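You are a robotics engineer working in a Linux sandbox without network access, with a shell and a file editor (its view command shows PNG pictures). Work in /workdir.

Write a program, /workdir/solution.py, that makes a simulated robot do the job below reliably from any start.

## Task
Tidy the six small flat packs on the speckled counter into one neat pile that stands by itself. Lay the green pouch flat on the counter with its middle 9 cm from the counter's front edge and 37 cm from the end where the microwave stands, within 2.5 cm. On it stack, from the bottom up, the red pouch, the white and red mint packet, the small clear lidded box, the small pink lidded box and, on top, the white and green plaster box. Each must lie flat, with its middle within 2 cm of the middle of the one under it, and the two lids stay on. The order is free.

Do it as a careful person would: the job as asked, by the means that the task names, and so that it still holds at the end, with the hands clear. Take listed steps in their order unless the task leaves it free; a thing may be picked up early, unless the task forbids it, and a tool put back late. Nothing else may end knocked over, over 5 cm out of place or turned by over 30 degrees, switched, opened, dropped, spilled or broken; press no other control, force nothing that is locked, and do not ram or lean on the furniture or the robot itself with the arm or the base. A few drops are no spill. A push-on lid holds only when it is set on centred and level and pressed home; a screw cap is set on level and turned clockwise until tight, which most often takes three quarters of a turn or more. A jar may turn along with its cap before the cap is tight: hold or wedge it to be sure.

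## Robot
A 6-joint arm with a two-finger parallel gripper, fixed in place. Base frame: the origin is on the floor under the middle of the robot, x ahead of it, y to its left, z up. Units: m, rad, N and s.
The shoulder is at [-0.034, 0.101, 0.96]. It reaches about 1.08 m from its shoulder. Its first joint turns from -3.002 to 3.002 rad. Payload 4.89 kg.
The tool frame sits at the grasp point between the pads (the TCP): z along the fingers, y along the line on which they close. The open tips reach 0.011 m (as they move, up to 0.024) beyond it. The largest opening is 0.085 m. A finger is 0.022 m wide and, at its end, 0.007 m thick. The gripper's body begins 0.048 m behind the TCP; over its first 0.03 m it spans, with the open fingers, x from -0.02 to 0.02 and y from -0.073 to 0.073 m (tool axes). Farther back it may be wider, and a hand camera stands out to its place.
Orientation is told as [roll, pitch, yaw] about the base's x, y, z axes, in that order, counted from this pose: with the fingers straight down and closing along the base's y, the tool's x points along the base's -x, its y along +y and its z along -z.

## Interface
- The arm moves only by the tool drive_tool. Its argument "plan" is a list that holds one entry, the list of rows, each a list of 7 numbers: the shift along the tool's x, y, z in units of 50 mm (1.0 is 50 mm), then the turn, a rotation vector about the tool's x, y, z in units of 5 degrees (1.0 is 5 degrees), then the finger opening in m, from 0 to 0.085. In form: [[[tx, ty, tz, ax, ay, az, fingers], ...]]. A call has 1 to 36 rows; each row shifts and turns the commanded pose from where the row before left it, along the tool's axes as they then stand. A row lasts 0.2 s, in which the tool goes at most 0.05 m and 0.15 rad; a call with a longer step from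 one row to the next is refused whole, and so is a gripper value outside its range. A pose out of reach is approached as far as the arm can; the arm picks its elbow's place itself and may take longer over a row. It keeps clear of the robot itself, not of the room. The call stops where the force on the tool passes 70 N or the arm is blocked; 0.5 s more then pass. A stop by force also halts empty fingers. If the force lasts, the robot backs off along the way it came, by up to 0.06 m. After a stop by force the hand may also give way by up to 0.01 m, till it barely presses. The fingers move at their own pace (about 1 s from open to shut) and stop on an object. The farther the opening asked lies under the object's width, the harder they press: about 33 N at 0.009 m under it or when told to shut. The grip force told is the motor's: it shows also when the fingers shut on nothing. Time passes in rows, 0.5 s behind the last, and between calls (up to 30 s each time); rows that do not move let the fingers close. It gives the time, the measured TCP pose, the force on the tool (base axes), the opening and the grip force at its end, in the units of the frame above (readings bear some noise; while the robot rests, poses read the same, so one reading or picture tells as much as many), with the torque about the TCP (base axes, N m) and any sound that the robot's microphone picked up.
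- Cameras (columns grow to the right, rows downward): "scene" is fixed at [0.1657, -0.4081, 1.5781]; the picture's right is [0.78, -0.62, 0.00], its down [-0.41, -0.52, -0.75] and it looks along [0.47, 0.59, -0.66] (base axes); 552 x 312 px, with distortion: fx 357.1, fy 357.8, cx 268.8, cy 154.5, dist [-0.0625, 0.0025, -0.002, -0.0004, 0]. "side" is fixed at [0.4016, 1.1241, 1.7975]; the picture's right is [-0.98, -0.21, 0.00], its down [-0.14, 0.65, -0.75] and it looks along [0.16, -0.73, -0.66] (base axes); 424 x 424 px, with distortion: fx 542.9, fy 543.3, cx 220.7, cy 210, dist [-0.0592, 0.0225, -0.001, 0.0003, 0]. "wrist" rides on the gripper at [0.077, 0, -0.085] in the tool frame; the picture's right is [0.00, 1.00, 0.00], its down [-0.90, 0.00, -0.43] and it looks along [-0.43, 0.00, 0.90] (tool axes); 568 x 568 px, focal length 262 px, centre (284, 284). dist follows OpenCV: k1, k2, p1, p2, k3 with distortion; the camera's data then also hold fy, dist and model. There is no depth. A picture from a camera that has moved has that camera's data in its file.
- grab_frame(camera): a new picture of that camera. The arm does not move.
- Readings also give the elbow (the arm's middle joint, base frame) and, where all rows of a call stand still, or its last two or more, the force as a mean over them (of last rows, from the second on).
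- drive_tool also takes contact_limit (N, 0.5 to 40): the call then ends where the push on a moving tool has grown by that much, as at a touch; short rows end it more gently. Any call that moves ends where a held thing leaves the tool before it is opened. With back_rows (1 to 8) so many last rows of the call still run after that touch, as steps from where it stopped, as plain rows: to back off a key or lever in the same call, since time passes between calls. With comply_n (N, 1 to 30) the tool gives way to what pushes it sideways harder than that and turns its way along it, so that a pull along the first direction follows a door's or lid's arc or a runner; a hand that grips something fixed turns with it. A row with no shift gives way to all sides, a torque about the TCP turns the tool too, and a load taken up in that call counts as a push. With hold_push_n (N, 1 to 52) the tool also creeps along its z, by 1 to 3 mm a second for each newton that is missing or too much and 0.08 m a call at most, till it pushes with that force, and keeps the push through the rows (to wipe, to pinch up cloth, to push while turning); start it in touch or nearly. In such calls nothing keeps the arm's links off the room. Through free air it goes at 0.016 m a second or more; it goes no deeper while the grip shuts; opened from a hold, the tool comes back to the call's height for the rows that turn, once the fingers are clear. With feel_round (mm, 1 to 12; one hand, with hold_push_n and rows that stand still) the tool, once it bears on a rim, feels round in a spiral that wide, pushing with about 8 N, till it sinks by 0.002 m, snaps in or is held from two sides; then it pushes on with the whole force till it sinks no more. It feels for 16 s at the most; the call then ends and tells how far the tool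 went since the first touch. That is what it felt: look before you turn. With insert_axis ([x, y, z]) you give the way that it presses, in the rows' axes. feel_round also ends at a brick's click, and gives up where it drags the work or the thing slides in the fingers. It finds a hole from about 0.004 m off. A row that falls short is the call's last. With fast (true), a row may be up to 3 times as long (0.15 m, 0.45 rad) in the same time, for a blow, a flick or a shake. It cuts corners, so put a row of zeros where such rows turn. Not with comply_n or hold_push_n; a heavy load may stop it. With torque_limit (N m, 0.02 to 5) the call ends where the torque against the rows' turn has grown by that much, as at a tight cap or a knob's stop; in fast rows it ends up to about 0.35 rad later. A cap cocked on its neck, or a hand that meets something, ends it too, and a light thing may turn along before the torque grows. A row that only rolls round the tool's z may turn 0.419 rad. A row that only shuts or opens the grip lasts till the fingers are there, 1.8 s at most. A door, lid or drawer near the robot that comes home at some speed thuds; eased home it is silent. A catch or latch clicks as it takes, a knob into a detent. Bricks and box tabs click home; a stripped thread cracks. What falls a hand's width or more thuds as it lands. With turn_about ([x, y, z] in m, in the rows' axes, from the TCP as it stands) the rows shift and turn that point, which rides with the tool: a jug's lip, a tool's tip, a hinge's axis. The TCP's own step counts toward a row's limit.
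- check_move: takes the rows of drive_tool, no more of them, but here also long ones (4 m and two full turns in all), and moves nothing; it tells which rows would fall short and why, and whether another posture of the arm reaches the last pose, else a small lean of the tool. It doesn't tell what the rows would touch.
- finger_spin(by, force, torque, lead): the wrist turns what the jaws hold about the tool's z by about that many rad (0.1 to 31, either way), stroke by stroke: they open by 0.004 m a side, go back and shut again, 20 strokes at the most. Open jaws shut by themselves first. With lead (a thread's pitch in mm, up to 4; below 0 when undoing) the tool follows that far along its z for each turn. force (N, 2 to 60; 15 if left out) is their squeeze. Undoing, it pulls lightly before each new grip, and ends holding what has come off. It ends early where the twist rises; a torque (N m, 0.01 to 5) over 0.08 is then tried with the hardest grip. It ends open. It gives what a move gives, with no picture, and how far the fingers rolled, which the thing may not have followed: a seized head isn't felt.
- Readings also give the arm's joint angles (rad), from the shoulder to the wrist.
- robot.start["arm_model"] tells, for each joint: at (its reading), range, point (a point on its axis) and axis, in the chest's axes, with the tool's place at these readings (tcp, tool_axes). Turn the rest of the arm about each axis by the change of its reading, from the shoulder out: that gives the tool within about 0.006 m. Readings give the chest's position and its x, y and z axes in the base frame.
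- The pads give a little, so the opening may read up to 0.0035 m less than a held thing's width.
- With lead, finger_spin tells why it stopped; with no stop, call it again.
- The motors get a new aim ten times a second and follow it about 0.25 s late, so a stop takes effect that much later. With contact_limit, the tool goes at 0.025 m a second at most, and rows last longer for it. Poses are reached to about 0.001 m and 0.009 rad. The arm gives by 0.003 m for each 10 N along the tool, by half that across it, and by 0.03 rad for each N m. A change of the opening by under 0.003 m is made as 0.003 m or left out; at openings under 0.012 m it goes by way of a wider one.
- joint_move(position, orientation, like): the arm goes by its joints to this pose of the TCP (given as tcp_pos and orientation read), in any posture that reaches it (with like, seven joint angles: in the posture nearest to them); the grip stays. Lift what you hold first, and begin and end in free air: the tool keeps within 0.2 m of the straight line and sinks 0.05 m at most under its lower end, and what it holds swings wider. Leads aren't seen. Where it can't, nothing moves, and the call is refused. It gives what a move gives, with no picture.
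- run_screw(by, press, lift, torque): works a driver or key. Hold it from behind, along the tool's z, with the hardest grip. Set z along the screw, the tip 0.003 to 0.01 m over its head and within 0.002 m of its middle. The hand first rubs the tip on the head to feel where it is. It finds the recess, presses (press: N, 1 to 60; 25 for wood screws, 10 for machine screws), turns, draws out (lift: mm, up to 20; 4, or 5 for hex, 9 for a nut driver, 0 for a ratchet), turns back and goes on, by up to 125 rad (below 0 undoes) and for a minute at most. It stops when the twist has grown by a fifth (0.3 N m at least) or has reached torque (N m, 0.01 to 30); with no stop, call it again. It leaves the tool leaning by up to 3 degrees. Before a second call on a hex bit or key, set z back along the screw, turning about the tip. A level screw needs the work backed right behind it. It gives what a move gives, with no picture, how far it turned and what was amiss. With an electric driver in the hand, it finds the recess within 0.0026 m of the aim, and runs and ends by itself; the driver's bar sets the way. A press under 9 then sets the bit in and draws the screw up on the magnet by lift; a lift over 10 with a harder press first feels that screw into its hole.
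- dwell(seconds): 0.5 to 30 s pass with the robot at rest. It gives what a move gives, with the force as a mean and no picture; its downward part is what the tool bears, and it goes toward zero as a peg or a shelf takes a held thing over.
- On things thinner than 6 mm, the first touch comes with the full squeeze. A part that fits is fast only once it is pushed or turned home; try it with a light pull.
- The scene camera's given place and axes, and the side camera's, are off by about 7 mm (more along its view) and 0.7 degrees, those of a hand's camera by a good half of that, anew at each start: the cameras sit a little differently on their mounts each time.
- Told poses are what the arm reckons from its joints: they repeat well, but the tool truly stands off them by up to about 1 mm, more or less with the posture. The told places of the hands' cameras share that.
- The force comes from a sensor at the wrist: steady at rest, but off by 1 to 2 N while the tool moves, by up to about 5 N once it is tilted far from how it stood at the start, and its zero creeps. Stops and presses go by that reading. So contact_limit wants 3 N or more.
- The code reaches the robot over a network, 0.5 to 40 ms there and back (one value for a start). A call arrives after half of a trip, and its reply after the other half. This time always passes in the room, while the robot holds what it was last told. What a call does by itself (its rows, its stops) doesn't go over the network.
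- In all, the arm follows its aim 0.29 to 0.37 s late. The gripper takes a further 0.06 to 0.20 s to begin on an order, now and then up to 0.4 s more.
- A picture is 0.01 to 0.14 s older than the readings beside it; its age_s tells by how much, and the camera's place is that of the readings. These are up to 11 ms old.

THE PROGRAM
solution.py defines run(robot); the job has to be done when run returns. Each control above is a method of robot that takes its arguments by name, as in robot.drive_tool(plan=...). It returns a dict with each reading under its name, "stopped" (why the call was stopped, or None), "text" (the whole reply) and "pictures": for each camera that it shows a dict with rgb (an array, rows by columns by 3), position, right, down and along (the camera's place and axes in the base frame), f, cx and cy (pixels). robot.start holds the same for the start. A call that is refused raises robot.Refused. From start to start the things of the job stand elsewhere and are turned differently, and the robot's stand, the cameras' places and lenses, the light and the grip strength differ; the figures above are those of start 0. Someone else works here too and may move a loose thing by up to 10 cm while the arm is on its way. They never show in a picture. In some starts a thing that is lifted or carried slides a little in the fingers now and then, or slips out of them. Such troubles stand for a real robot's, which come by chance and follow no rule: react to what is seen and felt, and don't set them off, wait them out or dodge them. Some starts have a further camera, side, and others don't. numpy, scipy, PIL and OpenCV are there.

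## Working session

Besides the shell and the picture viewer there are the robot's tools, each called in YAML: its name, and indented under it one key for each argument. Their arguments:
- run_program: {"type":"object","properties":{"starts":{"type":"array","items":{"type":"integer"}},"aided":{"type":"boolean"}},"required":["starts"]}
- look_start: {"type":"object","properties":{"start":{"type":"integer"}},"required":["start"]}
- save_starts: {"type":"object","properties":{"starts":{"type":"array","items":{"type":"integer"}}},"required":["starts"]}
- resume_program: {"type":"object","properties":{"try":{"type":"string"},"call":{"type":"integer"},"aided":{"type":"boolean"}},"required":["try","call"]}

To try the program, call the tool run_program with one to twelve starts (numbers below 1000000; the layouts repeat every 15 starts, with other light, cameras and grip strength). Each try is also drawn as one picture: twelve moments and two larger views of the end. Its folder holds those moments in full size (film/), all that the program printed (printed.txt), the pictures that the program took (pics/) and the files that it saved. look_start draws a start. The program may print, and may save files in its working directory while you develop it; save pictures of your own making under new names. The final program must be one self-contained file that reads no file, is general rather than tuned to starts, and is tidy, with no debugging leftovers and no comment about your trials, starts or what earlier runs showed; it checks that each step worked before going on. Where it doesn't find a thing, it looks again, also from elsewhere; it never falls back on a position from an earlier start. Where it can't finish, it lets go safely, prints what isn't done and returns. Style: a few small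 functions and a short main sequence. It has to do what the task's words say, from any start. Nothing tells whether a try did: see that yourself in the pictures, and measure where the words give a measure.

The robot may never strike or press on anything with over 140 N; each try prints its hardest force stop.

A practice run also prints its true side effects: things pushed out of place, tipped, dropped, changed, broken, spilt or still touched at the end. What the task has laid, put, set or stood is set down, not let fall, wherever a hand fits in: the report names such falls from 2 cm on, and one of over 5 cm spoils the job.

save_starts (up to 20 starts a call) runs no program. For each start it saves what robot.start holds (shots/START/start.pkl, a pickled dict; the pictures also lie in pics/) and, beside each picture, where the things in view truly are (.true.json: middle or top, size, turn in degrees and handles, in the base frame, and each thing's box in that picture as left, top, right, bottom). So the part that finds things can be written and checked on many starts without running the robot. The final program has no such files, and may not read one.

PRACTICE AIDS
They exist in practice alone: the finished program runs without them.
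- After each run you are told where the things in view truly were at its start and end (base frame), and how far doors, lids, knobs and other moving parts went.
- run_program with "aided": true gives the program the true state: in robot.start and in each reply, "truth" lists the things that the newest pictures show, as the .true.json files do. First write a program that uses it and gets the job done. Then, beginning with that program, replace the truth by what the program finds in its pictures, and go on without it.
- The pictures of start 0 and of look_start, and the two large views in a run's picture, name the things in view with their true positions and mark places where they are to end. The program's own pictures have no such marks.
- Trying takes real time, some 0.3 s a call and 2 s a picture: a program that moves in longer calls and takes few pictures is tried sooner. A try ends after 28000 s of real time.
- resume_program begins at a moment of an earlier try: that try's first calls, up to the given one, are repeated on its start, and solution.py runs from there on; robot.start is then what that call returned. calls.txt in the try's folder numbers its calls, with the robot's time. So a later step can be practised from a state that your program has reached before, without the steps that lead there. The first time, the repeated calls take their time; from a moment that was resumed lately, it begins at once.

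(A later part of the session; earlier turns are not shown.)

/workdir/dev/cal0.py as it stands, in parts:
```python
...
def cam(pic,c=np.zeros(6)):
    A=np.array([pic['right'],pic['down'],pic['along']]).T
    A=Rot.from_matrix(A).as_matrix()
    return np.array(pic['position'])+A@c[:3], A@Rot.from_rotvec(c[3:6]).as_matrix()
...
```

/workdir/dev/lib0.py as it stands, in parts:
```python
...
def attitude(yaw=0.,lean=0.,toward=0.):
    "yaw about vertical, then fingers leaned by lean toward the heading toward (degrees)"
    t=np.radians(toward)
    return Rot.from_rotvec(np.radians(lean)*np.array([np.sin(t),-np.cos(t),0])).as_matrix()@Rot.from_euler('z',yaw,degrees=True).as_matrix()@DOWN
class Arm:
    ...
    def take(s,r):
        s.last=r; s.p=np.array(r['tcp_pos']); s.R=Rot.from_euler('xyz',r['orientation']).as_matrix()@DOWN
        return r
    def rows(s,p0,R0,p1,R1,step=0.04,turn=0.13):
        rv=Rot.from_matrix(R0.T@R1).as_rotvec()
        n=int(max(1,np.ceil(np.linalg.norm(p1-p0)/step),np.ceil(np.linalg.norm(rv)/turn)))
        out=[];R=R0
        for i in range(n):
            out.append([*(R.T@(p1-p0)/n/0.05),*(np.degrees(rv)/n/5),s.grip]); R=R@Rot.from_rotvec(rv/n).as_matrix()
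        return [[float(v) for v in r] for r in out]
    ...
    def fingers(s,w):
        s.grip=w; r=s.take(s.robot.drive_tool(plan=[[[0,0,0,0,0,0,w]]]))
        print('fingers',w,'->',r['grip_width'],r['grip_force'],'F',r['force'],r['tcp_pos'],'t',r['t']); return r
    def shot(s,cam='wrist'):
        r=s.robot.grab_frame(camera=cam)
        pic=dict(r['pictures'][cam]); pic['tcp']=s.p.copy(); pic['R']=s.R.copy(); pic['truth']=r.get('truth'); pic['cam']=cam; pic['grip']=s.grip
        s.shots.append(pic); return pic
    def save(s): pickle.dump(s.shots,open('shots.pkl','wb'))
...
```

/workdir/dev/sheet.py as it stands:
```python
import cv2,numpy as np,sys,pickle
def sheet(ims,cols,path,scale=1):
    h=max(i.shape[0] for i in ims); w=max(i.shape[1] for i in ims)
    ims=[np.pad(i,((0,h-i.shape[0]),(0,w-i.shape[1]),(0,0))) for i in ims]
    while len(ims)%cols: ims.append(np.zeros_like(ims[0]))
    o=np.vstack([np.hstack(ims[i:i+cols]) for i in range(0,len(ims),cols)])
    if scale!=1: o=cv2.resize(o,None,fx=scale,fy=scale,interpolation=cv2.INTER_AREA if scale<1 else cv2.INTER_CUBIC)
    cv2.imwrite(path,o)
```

run_program:
  starts: [0]
  aided: true

```text
start 0: the program ran to its end; ended at 100 s after 82 calls; force stops 0; side effects: none; picture: runs/003_start0/film.png
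truly, at the start (base frame, m): kelp pouch middle [0.661, 0.512, 0.853], turned 180.0 degrees; chilli pouch middle [0.653, 0.357, 0.853], turned 180.0 degrees; mint packet middle [0.596, 0.11, 0.854], turned 90.0 degrees; food box middle [0.62, -0.07, 0.864], turned 180.0 degrees; food box middle [0.62, -0.2, 0.861], turned 180.0 degrees; food box lid middle [0.62, -0.07, 0.882], turned 180.0 degrees; plaster box middle [0.741, 0.013, 0.859], turned 45.0 degrees; food box lid middle [0.62, -0.2, 0.876], turned 180.0 degrees; microwave door middle [0.746, 0.386, 1.001], turned to 0.0 degrees (shut 0.0, open 100.0)
truly, at the end (base frame, m): kelp pouch middle [0.661, 0.512, 0.853], turned 180.0 degrees; chilli pouch middle [0.615, 0.357, 0.853], turned 180.0 degrees; mint packet middle [0.596, 0.11, 0.854], turned 90.0 degrees; food box middle [0.621, -0.07, 0.864], turned 180.0 degrees; food box middle [0.621, -0.2, 0.861], turned 180.0 degrees; food box lid middle [0.621, -0.07, 0.882], turned 180.0 degrees; plaster box middle [0.741, 0.013, 0.859], turned 45.0 degrees; food box lid middle [0.621, -0.2, 0.876], turned 180.0 degrees; toaster cancel button middle [0.603, -0.355, 0.888], slid to -0.0 (shut 0.0, open 0.002); toaster lever middle [0.709, -0.385, 0.976], slid to -0.0 (shut 0.0, open 0.076); toaster browning dial middle [0.6, -0.415, 0.888], turned to 100.0 degrees (shut 0.0, open 250.0); toaster middle [0.74, -0.385, 0.945], turned -90.0 degrees; counter third drawer middle [0.745, -0.15, 0.724], slid to 0.0 (shut 0.0, open 0.37); air fryer timer dial middle [0.816, -0.185, 1.08], turned to 0.0 degrees (shut 0.0, open 270.0); air fryer temperature dial middle [0.816, -0.095, 1.08], turned to 0.0 degrees (shut 0.0, open 270.0); air fryer basket middle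 [0.885, -0.14, 0.938], slid to 0.0 (shut 0.0, open 0.195)
truly, parts that move: microwave door turns from 0 (shut) to 100 (open) degrees: 0 at the start, 0 to 0 on the way, 0 at the end; microwave stop button slides from 0 (shut) to 2 (open) mm: -0 at the start, -0 to -0 on the way, -0 at the end; microwave start button slides from 0 (shut) to 2 (open) mm: -0 at the start, -0 to -0 on the way, -0 at the end; microwave time dial turns from 0 (shut) to 330 (open) degrees: -0 at the start, -0 to -0 on the way, -0 at the end; counter second drawer slides from 0 (shut) to 370 (open) mm: 0 at the start, 0 to 0 on the way, 0 at the end; counter first drawer slides from 0 (shut) to 370 (open) mm: 0 at the start, 0 to 0 on the way, 0 at the end; microwave turntable turns from 0 (shut) to 90 (open) degrees: 0 at the start, 0 to 0 on the way, 0 at the end; air fryer temperature dial turns from 0 (shut) to 270 (open) degrees: 0 at the start, 0 to 0 on the way, 0 at the end
0.11] F [-1.1, -0.5, -0.1] w 0.0852 0.1 t 83.1 None
   TRUE food box [0.621, -0.07, 0.864] 180.0 0
   TRUE food box [0.62, -0.2, 0.861] 180.0 0
   TRUE food box lid [0.621, -0.07, 0.882] 180.0 0
   TRUE food box lid [0.62, -0.2, 0.876] 180.0 0
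go [ 0.6    -0.0699  0.95  ] err mm [0.3 0.5 0.2] deg [ 0.11 -0.11 -0.11] F [-0.8, -0.4, 0.3] w 0.0852 0.1 t 84.0 None
go [ 0.62 -0.2   0.93] err mm [ 0.8 -0.4 -0.1] deg [ 0.17  0.11 -0.  ] F [-0.8, -0.5, 0.6] w 0.0852 0.0 t 85.5 None
   TRUE food box [0.621, -0.07, 0.864] 180.0 0
   TRUE food box [0.62, -0.2, 0.861] 180.0 0
   TRUE food box lid [0.621, -0.07, 0.882] 180.0 0
   TRUE food box lid [0.62, -0.2, 0.876] 180.0 0
go [ 0.62  -0.2    0.878] err mm [-0.3  0.2 -0.2] deg [ 0.11  0.11 -0.06] F [-0.4, -0.2, 0.2] w 0.0852 0.1 t 88.3 None
fingers 0.06899999999999999 -> 0.0728 17.7 F [-0.4, -0.1, 0.6] [0.6197, -0.1998, 0.8781] t 89.8
hold [0.6197, -0.1997, 0.8781] [-0.5, -0.7, 0.6] [0.09, -0.09, 0.0] 0.0728 17.4
   TRUE food box [0.621, -0.07, 0.864] 180.0 0
   TRUE food box [0.62, -0.2, 0.861] -180.0 0
   TRUE food box lid [0.621, -0.07, 0.882] 180.0 0
   TRUE food box lid [0.62, -0.2, 0.876] -180.0 0
go [ 0.6197 -0.1997  0.8931] err mm [ 0.2 -0.4 -0.8] deg [-0.    0.06 -0.  ] F [-0.7, 0.0, -0.2] w 0.0728 17.6 t 92.6 None
hold [0.6199, -0.2001, 0.8923] [-0.8, -0.1, -0.3] [-0.01, -0.12, -0.01] 0.0728 17.6
   TRUE food box [0.621, -0.07, 0.864] 180.0 0
   TRUE food box [0.62, -0.2, 0.875] -180.0 0
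   TRUE food box lid [0.621, -0.07, 0.882] 180.0 0
   TRUE food box lid [0.62, -0.2, 0.891] -180.0 0
go [ 0.6199 -0.1801  0.8923] err mm [-0.1  0.   0.1] deg [-0.11 -0.   -0.11] F [-1.4, 0.1, 0.3] w 0.0728 17.5 t 94.8 None
go [ 0.6198 -0.2001  0.8924] err mm [-0.5  0.1 -0.3] deg [0.11 0.   0.11] F [-0.6, -0.4, 0.2] w 0.0728 17.9 t 95.6 None
   TRUE food box [0.621, -0.07, 0.864] 180.0 0
   TRUE food box [0.62, -0.2, 0.875] -180.0 0
   TRUE food box lid [0.621, -0.07, 0.882] 180.0 0
   TRUE food box lid [0.62, -0.2, 0.89] -180.0 0
go [ 0.62  -0.2    0.878] err mm [0.5 0.  0.1] deg [ 0.11  0.11 -0.  ] F [-0.6, -0.4, 0.1] w 0.0728 17.4 t 98.0 None
fingers 0.085 -> 0.0852 0.0 F [-0.8, -0.6, 0.5] [0.6205, -0.2, 0.8781] t 99.0
go [ 0.62 -0.2   0.93] err mm [-0.1  0.5 -0.2] deg [0.11 0.   0.  ] F [-1.2, -0.6, -0.4] w 0.0852 0.1 t 100.1 None
   TRUE food box [0.621, -0.07, 0.864] 180.0 0
   TRUE food box [0.621, -0.2, 0.861] 180.0 0
   TRUE food box lid [0.621, -0.07, 0.882] 180.0 0
   TRUE food box lid [0.621, -0.2, 0.876] 180.0 0
```

```bash
cd /workdir; head -75 runs/003_start0/printed.txt | grep -v '^t:' | cut -c1-190; python3 -c "
import sys;sys.path.insert(0,'dev')
from sheet import *
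S=pickle.load(open('runs/003_start0/shots.pkl','rb'))
sheet([S[i]['rgb'][:450,:,::-1] for i in (0,1,3,5,8,10)],3,'v/a.png')
"
```

```text
go [0.6  0.23 0.92] err mm [ 0.3  0.4 -0.2] deg [ 0.11  0.06 -0.  ] F [-0.7, -1.0, 0.8] w 0.0852 0.1 t 2.7 None
fingers 0.085 -> 0.0852 0.0 F [-0.9, -0.9, 0.7] [0.6003, 0.2305, 0.9198] t 3.6
hold [0.6003, 0.2305, 0.9198] [-1.0, -0.9, 0.9] [0.12, -0.14, 0.0] 0.0852 0.1
go [0.6   0.23  0.866] err mm [-0.1 -0.4  0.6] deg [ 0.   -0.06  0.  ] F [-0.2, -0.5, 1.6] w 0.0852 0.0 t 5.9 None
hold [0.5999, 0.2295, 0.8657] [-0.2, -0.5, 1.2] [0.09, -0.03, 0.01] 0.0852 0.0
go [0.6   0.23  0.856] err mm [-0.2 -0.5  4.8] deg [ 0.   -0.06  0.  ] F [0.5, -0.5, 1.6] w 0.0852 0.4 t 9.8 stopped in row 11: the force on the tool changed by as much as was asked; the com
hold [0.5998, 0.2295, 0.8609] [0.8, -0.5, 1.2] [0.04, 0.09, 0.01] 0.0852 0.1
go [0.6  0.23 0.89] err mm [ 0.5  0.6 -0.5] deg [ 0.   -0.11  0.  ] F [-0.6, -1.0, -0.2] w 0.0852 0.2 t 11.9 None
fingers 0.075 -> 0.0751 0.1 F [-0.4, -0.7, 0.1] [0.6005, 0.2305, 0.8898] t 13.0
hold [0.6005, 0.2305, 0.8898] [-0.5, -0.7, 0.1] [0.1, -0.08, -0.01] 0.0751 0.1
go [0.6  0.23 0.87] err mm [-0.9 -0.3  0. ] deg [0.   0.06 0.  ] F [0.2, -0.4, -0.4] w 0.0751 0.0 t 15.2 None
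hold [0.599, 0.2298, 0.8701] [0.0, -0.5, -0.3] [0.08, 0.0, 0.0] 0.0751 0.0
go [0.6  0.23 0.86] err mm [0.4 0.  4.4] deg [0.   0.06 0.  ] F [0.1, -0.2, 0.6] w 0.0751 0.2 t 19.1 stopped in row 12: the force on the tool changed by as much as was asked; the commanded p
hold [0.6004, 0.23, 0.8644] [-0.1, -0.2, 0.5] [0.03, -0.03, 0.0] 0.0751 0.4
go [0.6  0.23 0.89] err mm [ 0.3  0.1 -0.5] deg [ 0.   -0.06  0.  ] F [-0.4, -0.2, 0.3] w 0.0751 0.1 t 21.3 None
fingers 0.06 -> 0.0604 0.0 F [-0.5, -0.1, 0.1] [0.6004, 0.2301, 0.8896] t 22.6
hold [0.6004, 0.2301, 0.8895] [-0.4, -0.2, 0.2] [0.03, -0.06, -0.03] 0.0604 0.0
go [0.6   0.23  0.874] err mm [-1.  -0.3  0.2] deg [0.   0.17 0.  ] F [-0.4, 0.2, 0.5] w 0.0604 0.1 t 24.7 None
hold [0.5991, 0.2296, 0.8742] [-0.5, -0.1, 0.4] [0.02, -0.07, 0.01] 0.0604 0.0
go [0.6   0.23  0.864] err mm [ 0.1 -0.5  4.7] deg [0.   0.17 0.  ] F [-0.3, -0.6, 0.5] w 0.0604 0.1 t 28.4 stopped in row 10: the force on the tool changed by as much as was asked; the comm
hold [0.6001, 0.2295, 0.8687] [-0.3, -0.8, 0.6] [0.14, -0.03, 0.0] 0.0604 0.0
go [0.6  0.23 0.89] err mm [-0.4  0.1  0.3] deg [0.   0.17 0.  ] F [-0.4, -0.9, 0.5] w 0.0604 0.1 t 30.6 None
fingers 0.04 -> 0.0405 0.1 F [-0.6, -0.8, 0.3] [0.5996, 0.2301, 0.8904] t 31.8
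hold [0.5996, 0.2301, 0.8904] [-0.3, -0.7, 0.3] [0.11, -0.03, -0.03] 0.0405 0.0
go [0.6   0.23  0.878] err mm [ 0.4 -0.5 -0.2] deg [0.   0.17 0.  ] F [-0.9, -1.0, 0.4] w 0.0405 0.0 t 34.0 None
hold [0.6003, 0.2295, 0.8779] [-1.0, -1.2, 0.6] [0.17, -0.14, 0.01] 0.0405 0.1
go [0.6   0.23  0.868] err mm [0.8 0.  4.4] deg [0.   0.17 0.  ] F [-0.1, -0.5, 1.0] w 0.0405 0.0 t 37.6 stopped in row 10: the force on the tool changed by as much as was asked; the command
hold [0.6008, 0.23, 0.8724] [-0.1, -0.5, 0.8] [0.08, -0.02, -0.01] 0.0405 0.0
go [0.6  0.23 0.89] err mm [-0.7 -0.4  0.3] deg [ 0.11 -0.57  0.  ] F [-0.6, -0.4, -0.9] w 0.0405 0.1 t 39.8 None
fingers 0.0 -> 0.0 24.2 F [-0.7, -0.5, -0.8] [0.5993, 0.2296, 0.8904] t 41.5
hold [0.5993, 0.2296, 0.8904] [-0.8, -0.6, -0.8] [0.09, -0.13, -0.02] 0.0 24.2
go [0.6   0.23  0.879] err mm [ 0.2  0.4 -0.4] deg [0.   0.23 0.  ] F [-0.4, 0.0, 0.4] w 0.0 24.0 t 43.6 None
hold [0.6002, 0.2303, 0.8787] [-0.2, 0.2, 0.5] [-0.02, -0.03, 0.02] 0.0 24.1
go [0.6   0.23  0.869] err mm [0.4 0.3 4.8] deg [0.   0.11 0.  ] F [-0.3, -0.2, 0.9] w 0.0 23.8 t 47.3 stopped in row 10: the force on the tool changed by as much as was asked; the commanded
hold [0.6004, 0.2303, 0.8738] [-0.4, 0.0, 0.8] [0.01, -0.06, 0.0] 0.0 24.3
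go [0.6  0.23 0.89] err mm [0.3 0.3 0. ] deg [0.   0.11 0.  ] F [-1.1, -0.1, 0.1] w 0.0 24.4 t 49.5 None
fingers 0.05 -> 0.0503 0.0 F [-0.8, -0.1, 0.2] [0.6003, 0.2303, 0.8901] t 51.1
go [0.62  0.357 0.92 ] err mm [-0.5 -0.2  0. ] deg [-0.28  0.22 -0.19] F [-0.5, 0.4, 0.5] w 0.0503 0.2 t 52.6 None
go [0.645 0.357 0.885] err mm [-0.2  0.2 -0.2] deg [ 0.17 -0.41  0.33] F [-0.7, 0.3, 0.4] w 0.0503 0.1 t 53.8 None
   TRUE chilli pouch [0.653, 0.357, 0.853] 180.0 0
go [0.645 0.357 0.87 ] err mm [0.1 0.1 9.5] deg [ 0.11 -0.41  0.32] F [-0.4, 0.3, 1.9] w 0.0503 0.1 t 56.9 stopped in row 13: the force on the tool changed by as much as was asked; the comma
hold [0.6451, 0.3571, 0.8796] [-0.4, 0.1, 1.9] [-0.05, -0.1, -0.03] 0.0503 0.7
go [0.6051 0.3571 0.8786] err mm [0.2 1.  0.9] deg [ 0.    0.22 -0.11] F [0.0, -0.4, 2.5] w 0.0503 0.6 t 60.7 None
hold [0.6053, 0.3581, 0.8795] [-0.2, -0.1, 2.8] [0.07, -0.1, -0.02] 0.0503 0.1
   TRUE chilli pouch [0.615, 0.357, 0.853] 180.0 0
go [0.6053 0.3581 0.9195] err mm [ 0.2 -0.9 -1.2] deg [ 0.    0.33 -0.23] F [-1.4, 0.5, -0.2] w 0.0503 0.1 t 63.1 None
   TRUE chilli pouch [0.615, 0.357, 0.853] 180.0 0
fingers 0.085 -> 0.0852 0.0 F [-1.4, 0.6, -0.3] [0.6055, 0.3572, 0.9183] t 64.6
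go [0.6    0.3572 0.95  ] err mm [0.1 0.4 0.5] deg [-0.23 -0.4   0.29] F [-1.6, 0.1, 0.5] w 0.0852 0.1 t 65.8 None
go [ 0.62 -0.07  0.93] err mm [-1.8 -0.7 -2.3] deg [0.11 0.   0.  ] F [-1.7, -0.4, 0.2] w 0.0852 0.1 t 68.6 None
   TRUE food box [0.62, -0.07, 0.864] 180.0 0
   TRUE food box [0.62, -0.2, 0.861] 180.0 0
   TRUE food box lid [0.62, -0.07, 0.882] 180.0 0
   TRUE food box lid [0.62, -0.2, 0.876] 180.0 0
go [ 0.62  -0.07   0.884] err mm [-0.2 -0.1  0.4] deg [ 0.29  0.29 -0.  ] F [-0.3, -0.3, -0.2] w 0.0852 0.1 t 71.1 None
fingers 0.074 -> 0.0775 17.4 F [-0.7, -0.3, 0.4] [0.6198, -0.0701, 0.8847] t 72.6
hold [0.6198, -0.0701, 0.8847] [-0.7, -0.5, 0.4] [0.11, -0.1, -0.02] 0.0775 17.6
   TRUE food box [0.62, -0.07, 0.864] 180.0 0
   TRUE food box [0.62, -0.2, 0.861] 180.0 0
   TRUE food box lid [0.62, -0.07, 0.882] 180.0 0
   TRUE food box lid [0.62, -0.2, 0.876] 180.0 0
go [ 0.6198 -0.0701  0.8997] err mm [-0.1  0.3 -0.9] deg [-0.11 -0.    0.  ] F [-0.2, -0.2, -0.6] w 0.0775 18.1 t 75.4 None
hold [0.6198, -0.0699, 0.8987] [-0.2, -0.2, -0.5] [0.03, -0.05, -0.03] 0.0775 17.4
   TRUE food box [0.62, -0.07, 0.878] 180.0 0
   TRUE food box [0.62, -0.2, 0.861] 180.0 0
   TRUE food box lid [0.62, -0.07, 0.896] 180.0 0
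   TRUE food box lid [0.62, -0.2, 0.876] 180.0 0
go [ 0.6198 -0.0499  0.8987] err mm [0.3 0.3 0.9] deg [0. 0. 0.] F [-0.4, -0.8, -0.4] w 0.0775 18.1 t 77.6 None
go [ 0.6201 -0.0696  0.8996] err mm [ 0.2 -0.5 -0.4] deg [ 0.11 -0.   -0.12] F [0.4, 0.3, -0.6] w 0.0775 18.0 t 78.4 None
   TRUE food box [0.621, -0.07, 0.878] 180.0 0
```

View /workdir/v/a.png

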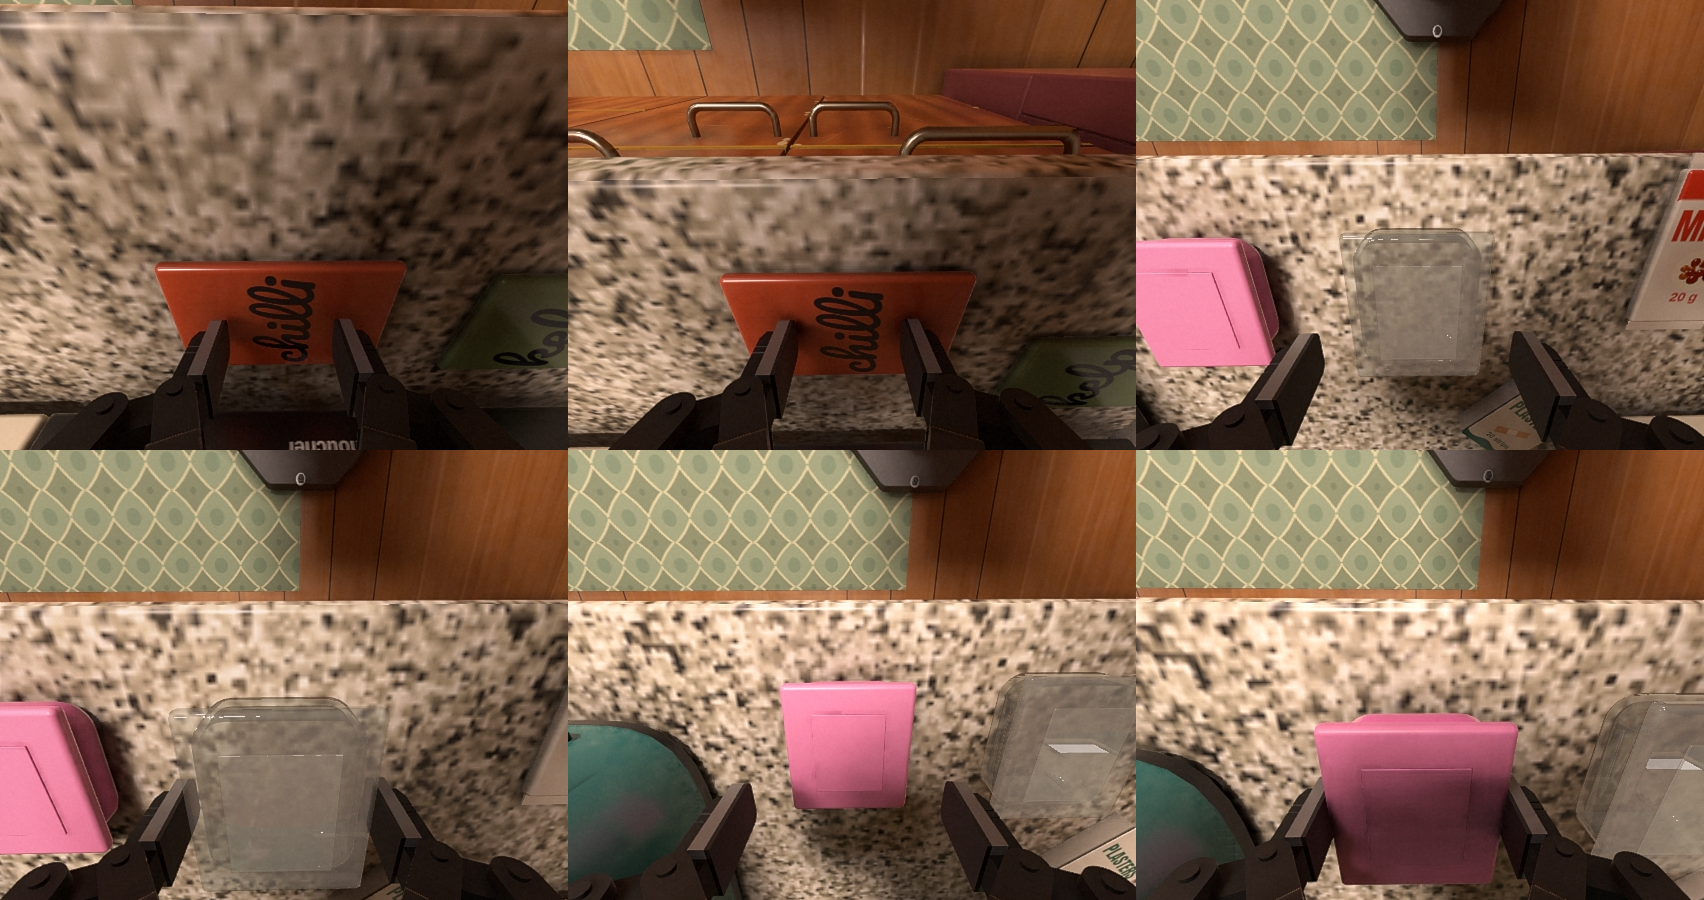

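```bash
cd /workdir; grep -m1 'stopped in' runs/003_start0/printed.txt; cat > dev/e3.py <<'E'
def run(robot):
    a=Arm(robot)
    xe,ye=0.6,0.55
    cp,cR=a.p.copy(),a.R.copy()
    def go(p,R,**kw):
        nonlocal cp,cR
        p=np.array(p); rows=a.rows(cp,cR,p,R)+[[0,0,0,0,0,0,a.grip]]
        r=a.take(robot.drive_tool(plan=[rows],**kw)); cp,cR=p,R
        print('err',((a.p-p)*1000).round(1),np.degrees(Rot.from_matrix(a.R@R.T).as_rotvec()).round(2),r['text'].split('\n')[0],r['joint angles'])
    for yaw in (0,90,-90):
        go([0.55,-0.25,1.05],attitude(yaw)); a.shot('scene')
    go([0.55,-0.25,1.05],attitude(0)); a.fingers(0.03); a.shot('scene');a.fingers(0.085)
    for i in range(3):
        go([0.62,0.3,0.95],attitude(90,10,90)); go([0.62,0.3,0.93],attitude(90,10,90)); go([0.62,0.3,0.93],attitude(90,10,90))
        go([0.65,-0.1,0.95],attitude(0,10,0)); go([0.65,-0.1,0.93],attitude(0,10,0));
    print(robot.check_move(plan=[a.rows(cp,cR,np.array([0.62,0.4,1.0]),attitude(-70,50,-70))]))
    print(robot.check_move(plan=[a.rows(cp,cR,np.array([0.62,0.4,1.0]),attitude(-70,20,-70))]))
    a.save()
E
cat dev/lib0.py dev/e3.py > solution.py
```

```text
go [0.6   0.23  0.856] err mm [-0.2 -0.5  4.8] deg [ 0.   -0.06  0.  ] F [0.5, -0.5, 1.6] w 0.0852 0.4 t 9.8 stopped in row 11: the force on the tool changed by as much as was asked; the commanded pose now lies on the row's line, as far along as the tool got
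```

run_program:
  starts: [13]

```text
start 13: the program ran to its end; ended at 48 s after 27 calls; force stops 0; side effects: none; picture: runs/004_start13/film.png
truly, at the start (base frame, m): kelp pouch middle [0.697, 0.475, 0.853], turned -180.0 degrees; kitchen counter top [0.688, -0.65, 0.85], turned -90.0 degrees; chilli pouch middle [0.679, 0.342, 0.853], turned -180.0 degrees; mint packet middle [0.636, 0.018, 0.854], turned 90.0 degrees; food box middle [0.67, -0.12, 0.864], turned -180.0 degrees; food box middle [0.67, -0.25, 0.861], turned -180.0 degrees; food box lid middle [0.67, -0.12, 0.882], turned -180.0 degrees; plaster box middle [0.829, -0.021, 0.859], turned 180.0 degrees; food box lid middle [0.67, -0.25, 0.876], turned -180.0 degrees; toaster cancel button middle [0.653, -0.405, 0.888], slid to -0.0 (shut 0.0, open 0.002); toaster lever middle [0.759, -0.435, 0.976], slid to -0.0 (shut 0.0, open 0.076); air fryer timer dial middle [0.866, -0.235, 1.08], turned to 0.0 degrees (shut 0.0, open 270.0); air fryer temperature dial middle [0.866, -0.145, 1.08], turned to 0.0 degrees (shut 0.0, open 270.0); toaster browning dial middle [0.65, -0.465, 0.888], turned to 100.0 degrees (shut 0.0, open 250.0); toaster middle [0.79, -0.435, 0.945], turned -90.0 degrees; microwave time dial middle [0.771, 0.092, 1.007], turned to -0.0 degrees (shut 0.0, open 330.0)
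truly, at the end (base frame, m): kelp pouch middle [0.697, 0.475, 0.853], turned -180.0 degrees; chilli pouch middle [0.679, 0.342, 0.853], turned -180.0 degrees; mint packet middle [0.636, 0.018, 0.854], turned 90.0 degrees; food box middle [0.67, -0.12, 0.864], turned -180.0 degrees; food box middle [0.67, -0.25, 0.861], turned -180.0 degrees; food box lid middle [0.67, -0.12, 0.882], turned -180.0 degrees; plaster box middle [0.829, -0.021, 0.859], turned 180.0 degrees; food box lid middle [0.67, -0.25, 0.876], turned -180.0 degrees; microwave start button middle [0.78, 0.07, 0.899], slid to -0.0 (shut 0.0, open 0.002); microwave time dial middle [0.771, 0.092, 1.007], turned to -0.0 degrees (shut 0.0, open 330.0); microwave stop button middle [0.78, 0.114, 0.899], slid to -0.0 (shut 0.0, open 0.002); air fryer temperature dial middle [0.866, -0.145, 1.08], turned to 0.0 degrees (shut 0.0, open 270.0); counter third drawer middle [0.795, -0.2, 0.724], slid to 0.0 (shut 0.0, open 0.37); air fryer timer dial middle [0.866, -0.235, 1.08], turned to 0.0 degrees (shut 0.0, open 270.0); air fryer basket middle [0.936, -0.19, 0.938], slid to 0.0 (shut 0.0, open 0.195); toaster cancel button middle [0.653, -0.405, 0.888], slid to -0.0 (shut 0.0, open 0.002)
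truly, parts that move: toaster cancel button slides from 0 (shut) to 2 (open) mm: -0 at the start, -0 to -0 on the way, -0 at the end; toaster lever slides from 0 (shut) to 76 (open) mm: -0 at the start, -0 to -0 on the way, -0 at the end; air fryer timer dial turns from 0 (shut) to 270 (open) degrees: 0 at the start, 0 to 0 on the way, 0 at the end; air fryer temperature dial turns from 0 (shut) to 270 (open) degrees: 0 at the start, 0 to 0 on the way, 0 at the end; toaster browning dial turns from 0 (shut) to 250 (open) degrees: 100 at the start, 100 to 100 on the way, 100 at the end; microwave time dial turns from 0 (shut) to 330 (open) degrees: -0 at the start, -0 to -0 on the way, -0 at the end; air fryer basket slides from 0 (shut) to 195 (open) mm: 0 at the start, 0 to 0 on the way, 0 at the end; microwave door turns from 0 (shut) to 100 (open) degrees: 0 at the start, 0 to 0 on the way, 0 at the end
err [-0.5 -0.1  0.2] [0.   0.   0.11] t: 1.3 [-0.717, 0.12, 0.0, 1.681, 1.803, 1.571, -0.719]
err [-0.2  0.   0. ] [ 0.    0.11 -0.22] t: 4.8 [-0.717, 0.122, 0.0, 1.679, 1.801, 1.571, -2.285]
err [-0.6 -0.3  0. ] [ 0.    0.   -0.18] t: 10.7 [-0.719, 0.122, 0.0, 1.681, 1.801, 1.571, 0.855]
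err [-0.4 -0.1 -0.1] [ 0.11 -0.   -0.11] t: 14.2 [-0.719, 0.122, 0.0, 1.679, 1.799, 1.569, -0.717]
fingers 0.03 -> 0.0304 0.1 F [-0.3, -0.1, 0.0] [0.5496, -0.2501, 1.0499] t 15.8
fingers 0.085 -> 0.0852 0.1 F [0.1, 0.1, 0.3] [0.5496, -0.2501, 1.0499] t 17.5
err [1.6 0.3 0.1] [-0.09  0.11 -0.14] t: 21.4 [0.213, 0.365, 0.0, 1.662, 2.061, 1.401, -1.353]
err [ 1.6 -0.4  0.2] [ 0.03  0.11 -0.14] t: 22.4 [0.211, 0.386, 0.0, 1.688, 2.11, 1.4, -1.353]
err [ 1.5 -0.4  0.2] [ 0.03  0.11 -0.14] t: 23.5 [0.211, 0.386, 0.0, 1.688, 2.11, 1.4, -1.353]
err [-0.1 -0.4  0. ] [-0.  -0.2 -0.4] t: 26.9 [-0.424, 0.248, 0.0, 1.859, 2.269, 1.499, -0.412]
err [-0.7 -0.1  0.7] [-0.   -0.2  -0.29] t: 28.0 [-0.424, 0.271, 0.0, 1.887, 2.32, 1.499, -0.414]
err [ 1.1 -0.1  0.6] [-0.09  0.   -0.22] t: 31.4 [0.213, 0.363, 0.0, 1.663, 2.063, 1.403, -1.351]
err [ 1.  -0.2  0.4] [-0.09  0.   -0.27] t: 32.5 [0.213, 0.384, 0.0, 1.689, 2.112, 1.401, -1.349]
err [ 1.  -0.2  0.5] [-0.09  0.   -0.27] t: 33.6 [0.213, 0.384, 0.0, 1.689, 2.112, 1.401, -1.349]
err [-0.2 -0.7  0. ] [ 0.34 -0.03 -0.17] t: 37.0 [-0.428, 0.248, 0.0, 1.855, 2.262, 1.494, -0.417]
err [-0.3 -0.5  0.3] [ 0.34 -0.03 -0.05] t: 38.1 [-0.426, 0.272, 0.0, 1.881, 2.313, 1.494, -0.419]
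err [0.6 0.2 0.7] [-0.2  -0.11 -0.24] t: 41.5 [0.215, 0.361, 0.0, 1.665, 2.066, 1.405, -1.349]
err [ 0.7 -0.3  0.3] [-0.09 -0.11 -0.35] t: 42.6 [0.213, 0.384, 0.0, 1.691, 2.115, 1.403, -1.349]
err [ 0.6 -0.3  0.5] [-0.09 -0.11 -0.35] t: 43.7 [0.213, 0.384, 0.0, 1.691, 2.115, 1.403, -1.349]
err [-0.5 -0.5  0.7] [-0.11 -0.2  -0.13] t: 47.1 [-0.424, 0.246, 0.0, 1.859, 2.267, 1.499, -0.417]
err [-0.7 -0.2  0.7] [-0.11 -0.2  -0.02] t: 48.2 [-0.424, 0.271, 0.0, 1.885, 2.32, 1.499, -0.417]
{'stopped': None, 'text': 'every row is in reach', 'every row is in reach': '', 'pictures': {}}
{'stopped': None, 'text': 'every row is in reach', 'every row is in reach': '', 'pictures': {}}
```

```bash
cd /workdir; cat > dev/hand.py <<'E'
import sys;sys.path.insert(0,'dev')
from cal0 import *; from sheet import sheet
S=pickle.load(open('runs/004_start13/shots.pkl','rb'))
def pj(s,P):
    o,A=cam(s); q=(P-o)@A; n=q[:,:2]/q[:,2:]; r2=(n**2).sum(1,keepdims=True); d=s['dist']
    return n*(1+d[0]*r2+d[1]*r2**2)*s['f']+[s['cx'],s['cy']],q[:,2]
def balls(w):
    reach=np.interp(w,[0,.04,.06,.075,.085],[.0238,.0224,.0187,.0144,.011])
    B=[]
    for sg in(-1,1):
        B+=[(x,sg*(w/2+.0035),reach-z,.0045) for x in(-.007,.007) for z in(.004,.012,.02)]
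        B+=[(0,sg*(w/2+.009),reach-.036,.016),(0,sg*(w/2*.7+.02),reach-.056,.021),(0,sg*(w/4+.028),-.075,.022)]
    B+=[(0,0,-z,.043) for z in(.1,.125,.15,.18)]+[(.082,0,-.096,.03),(.05,0,-.125,.025)]
    return np.array(B)
ims=[]
for s in S:
    k=4
    im=cv2.resize(s['rgb'][:,:,::-1],None,fx=k,fy=k,interpolation=cv2.INTER_CUBIC); im=(255*(im/255.)**0.5).astype(np.uint8)
    raw=im.copy()
    B=balls(s['grip']); uv,d=pj(s,s['tcp']+B[:,:3]@s['R'].T)
    for u,dd,r in zip(uv,d,B[:,3]): cv2.circle(im,tuple((u*k).astype(int)),int(r/dd*s['f']*k),(0,255,255),1)
    c=(uv[-4]*k).astype(int); ims.append(im[max(0,c[1]-330):c[1]+470,c[0]-260:c[0]+260])
sheet(ims,4,'v/a.png',0.9)
E
python3 dev/hand.py
```

```text
(no output)
```

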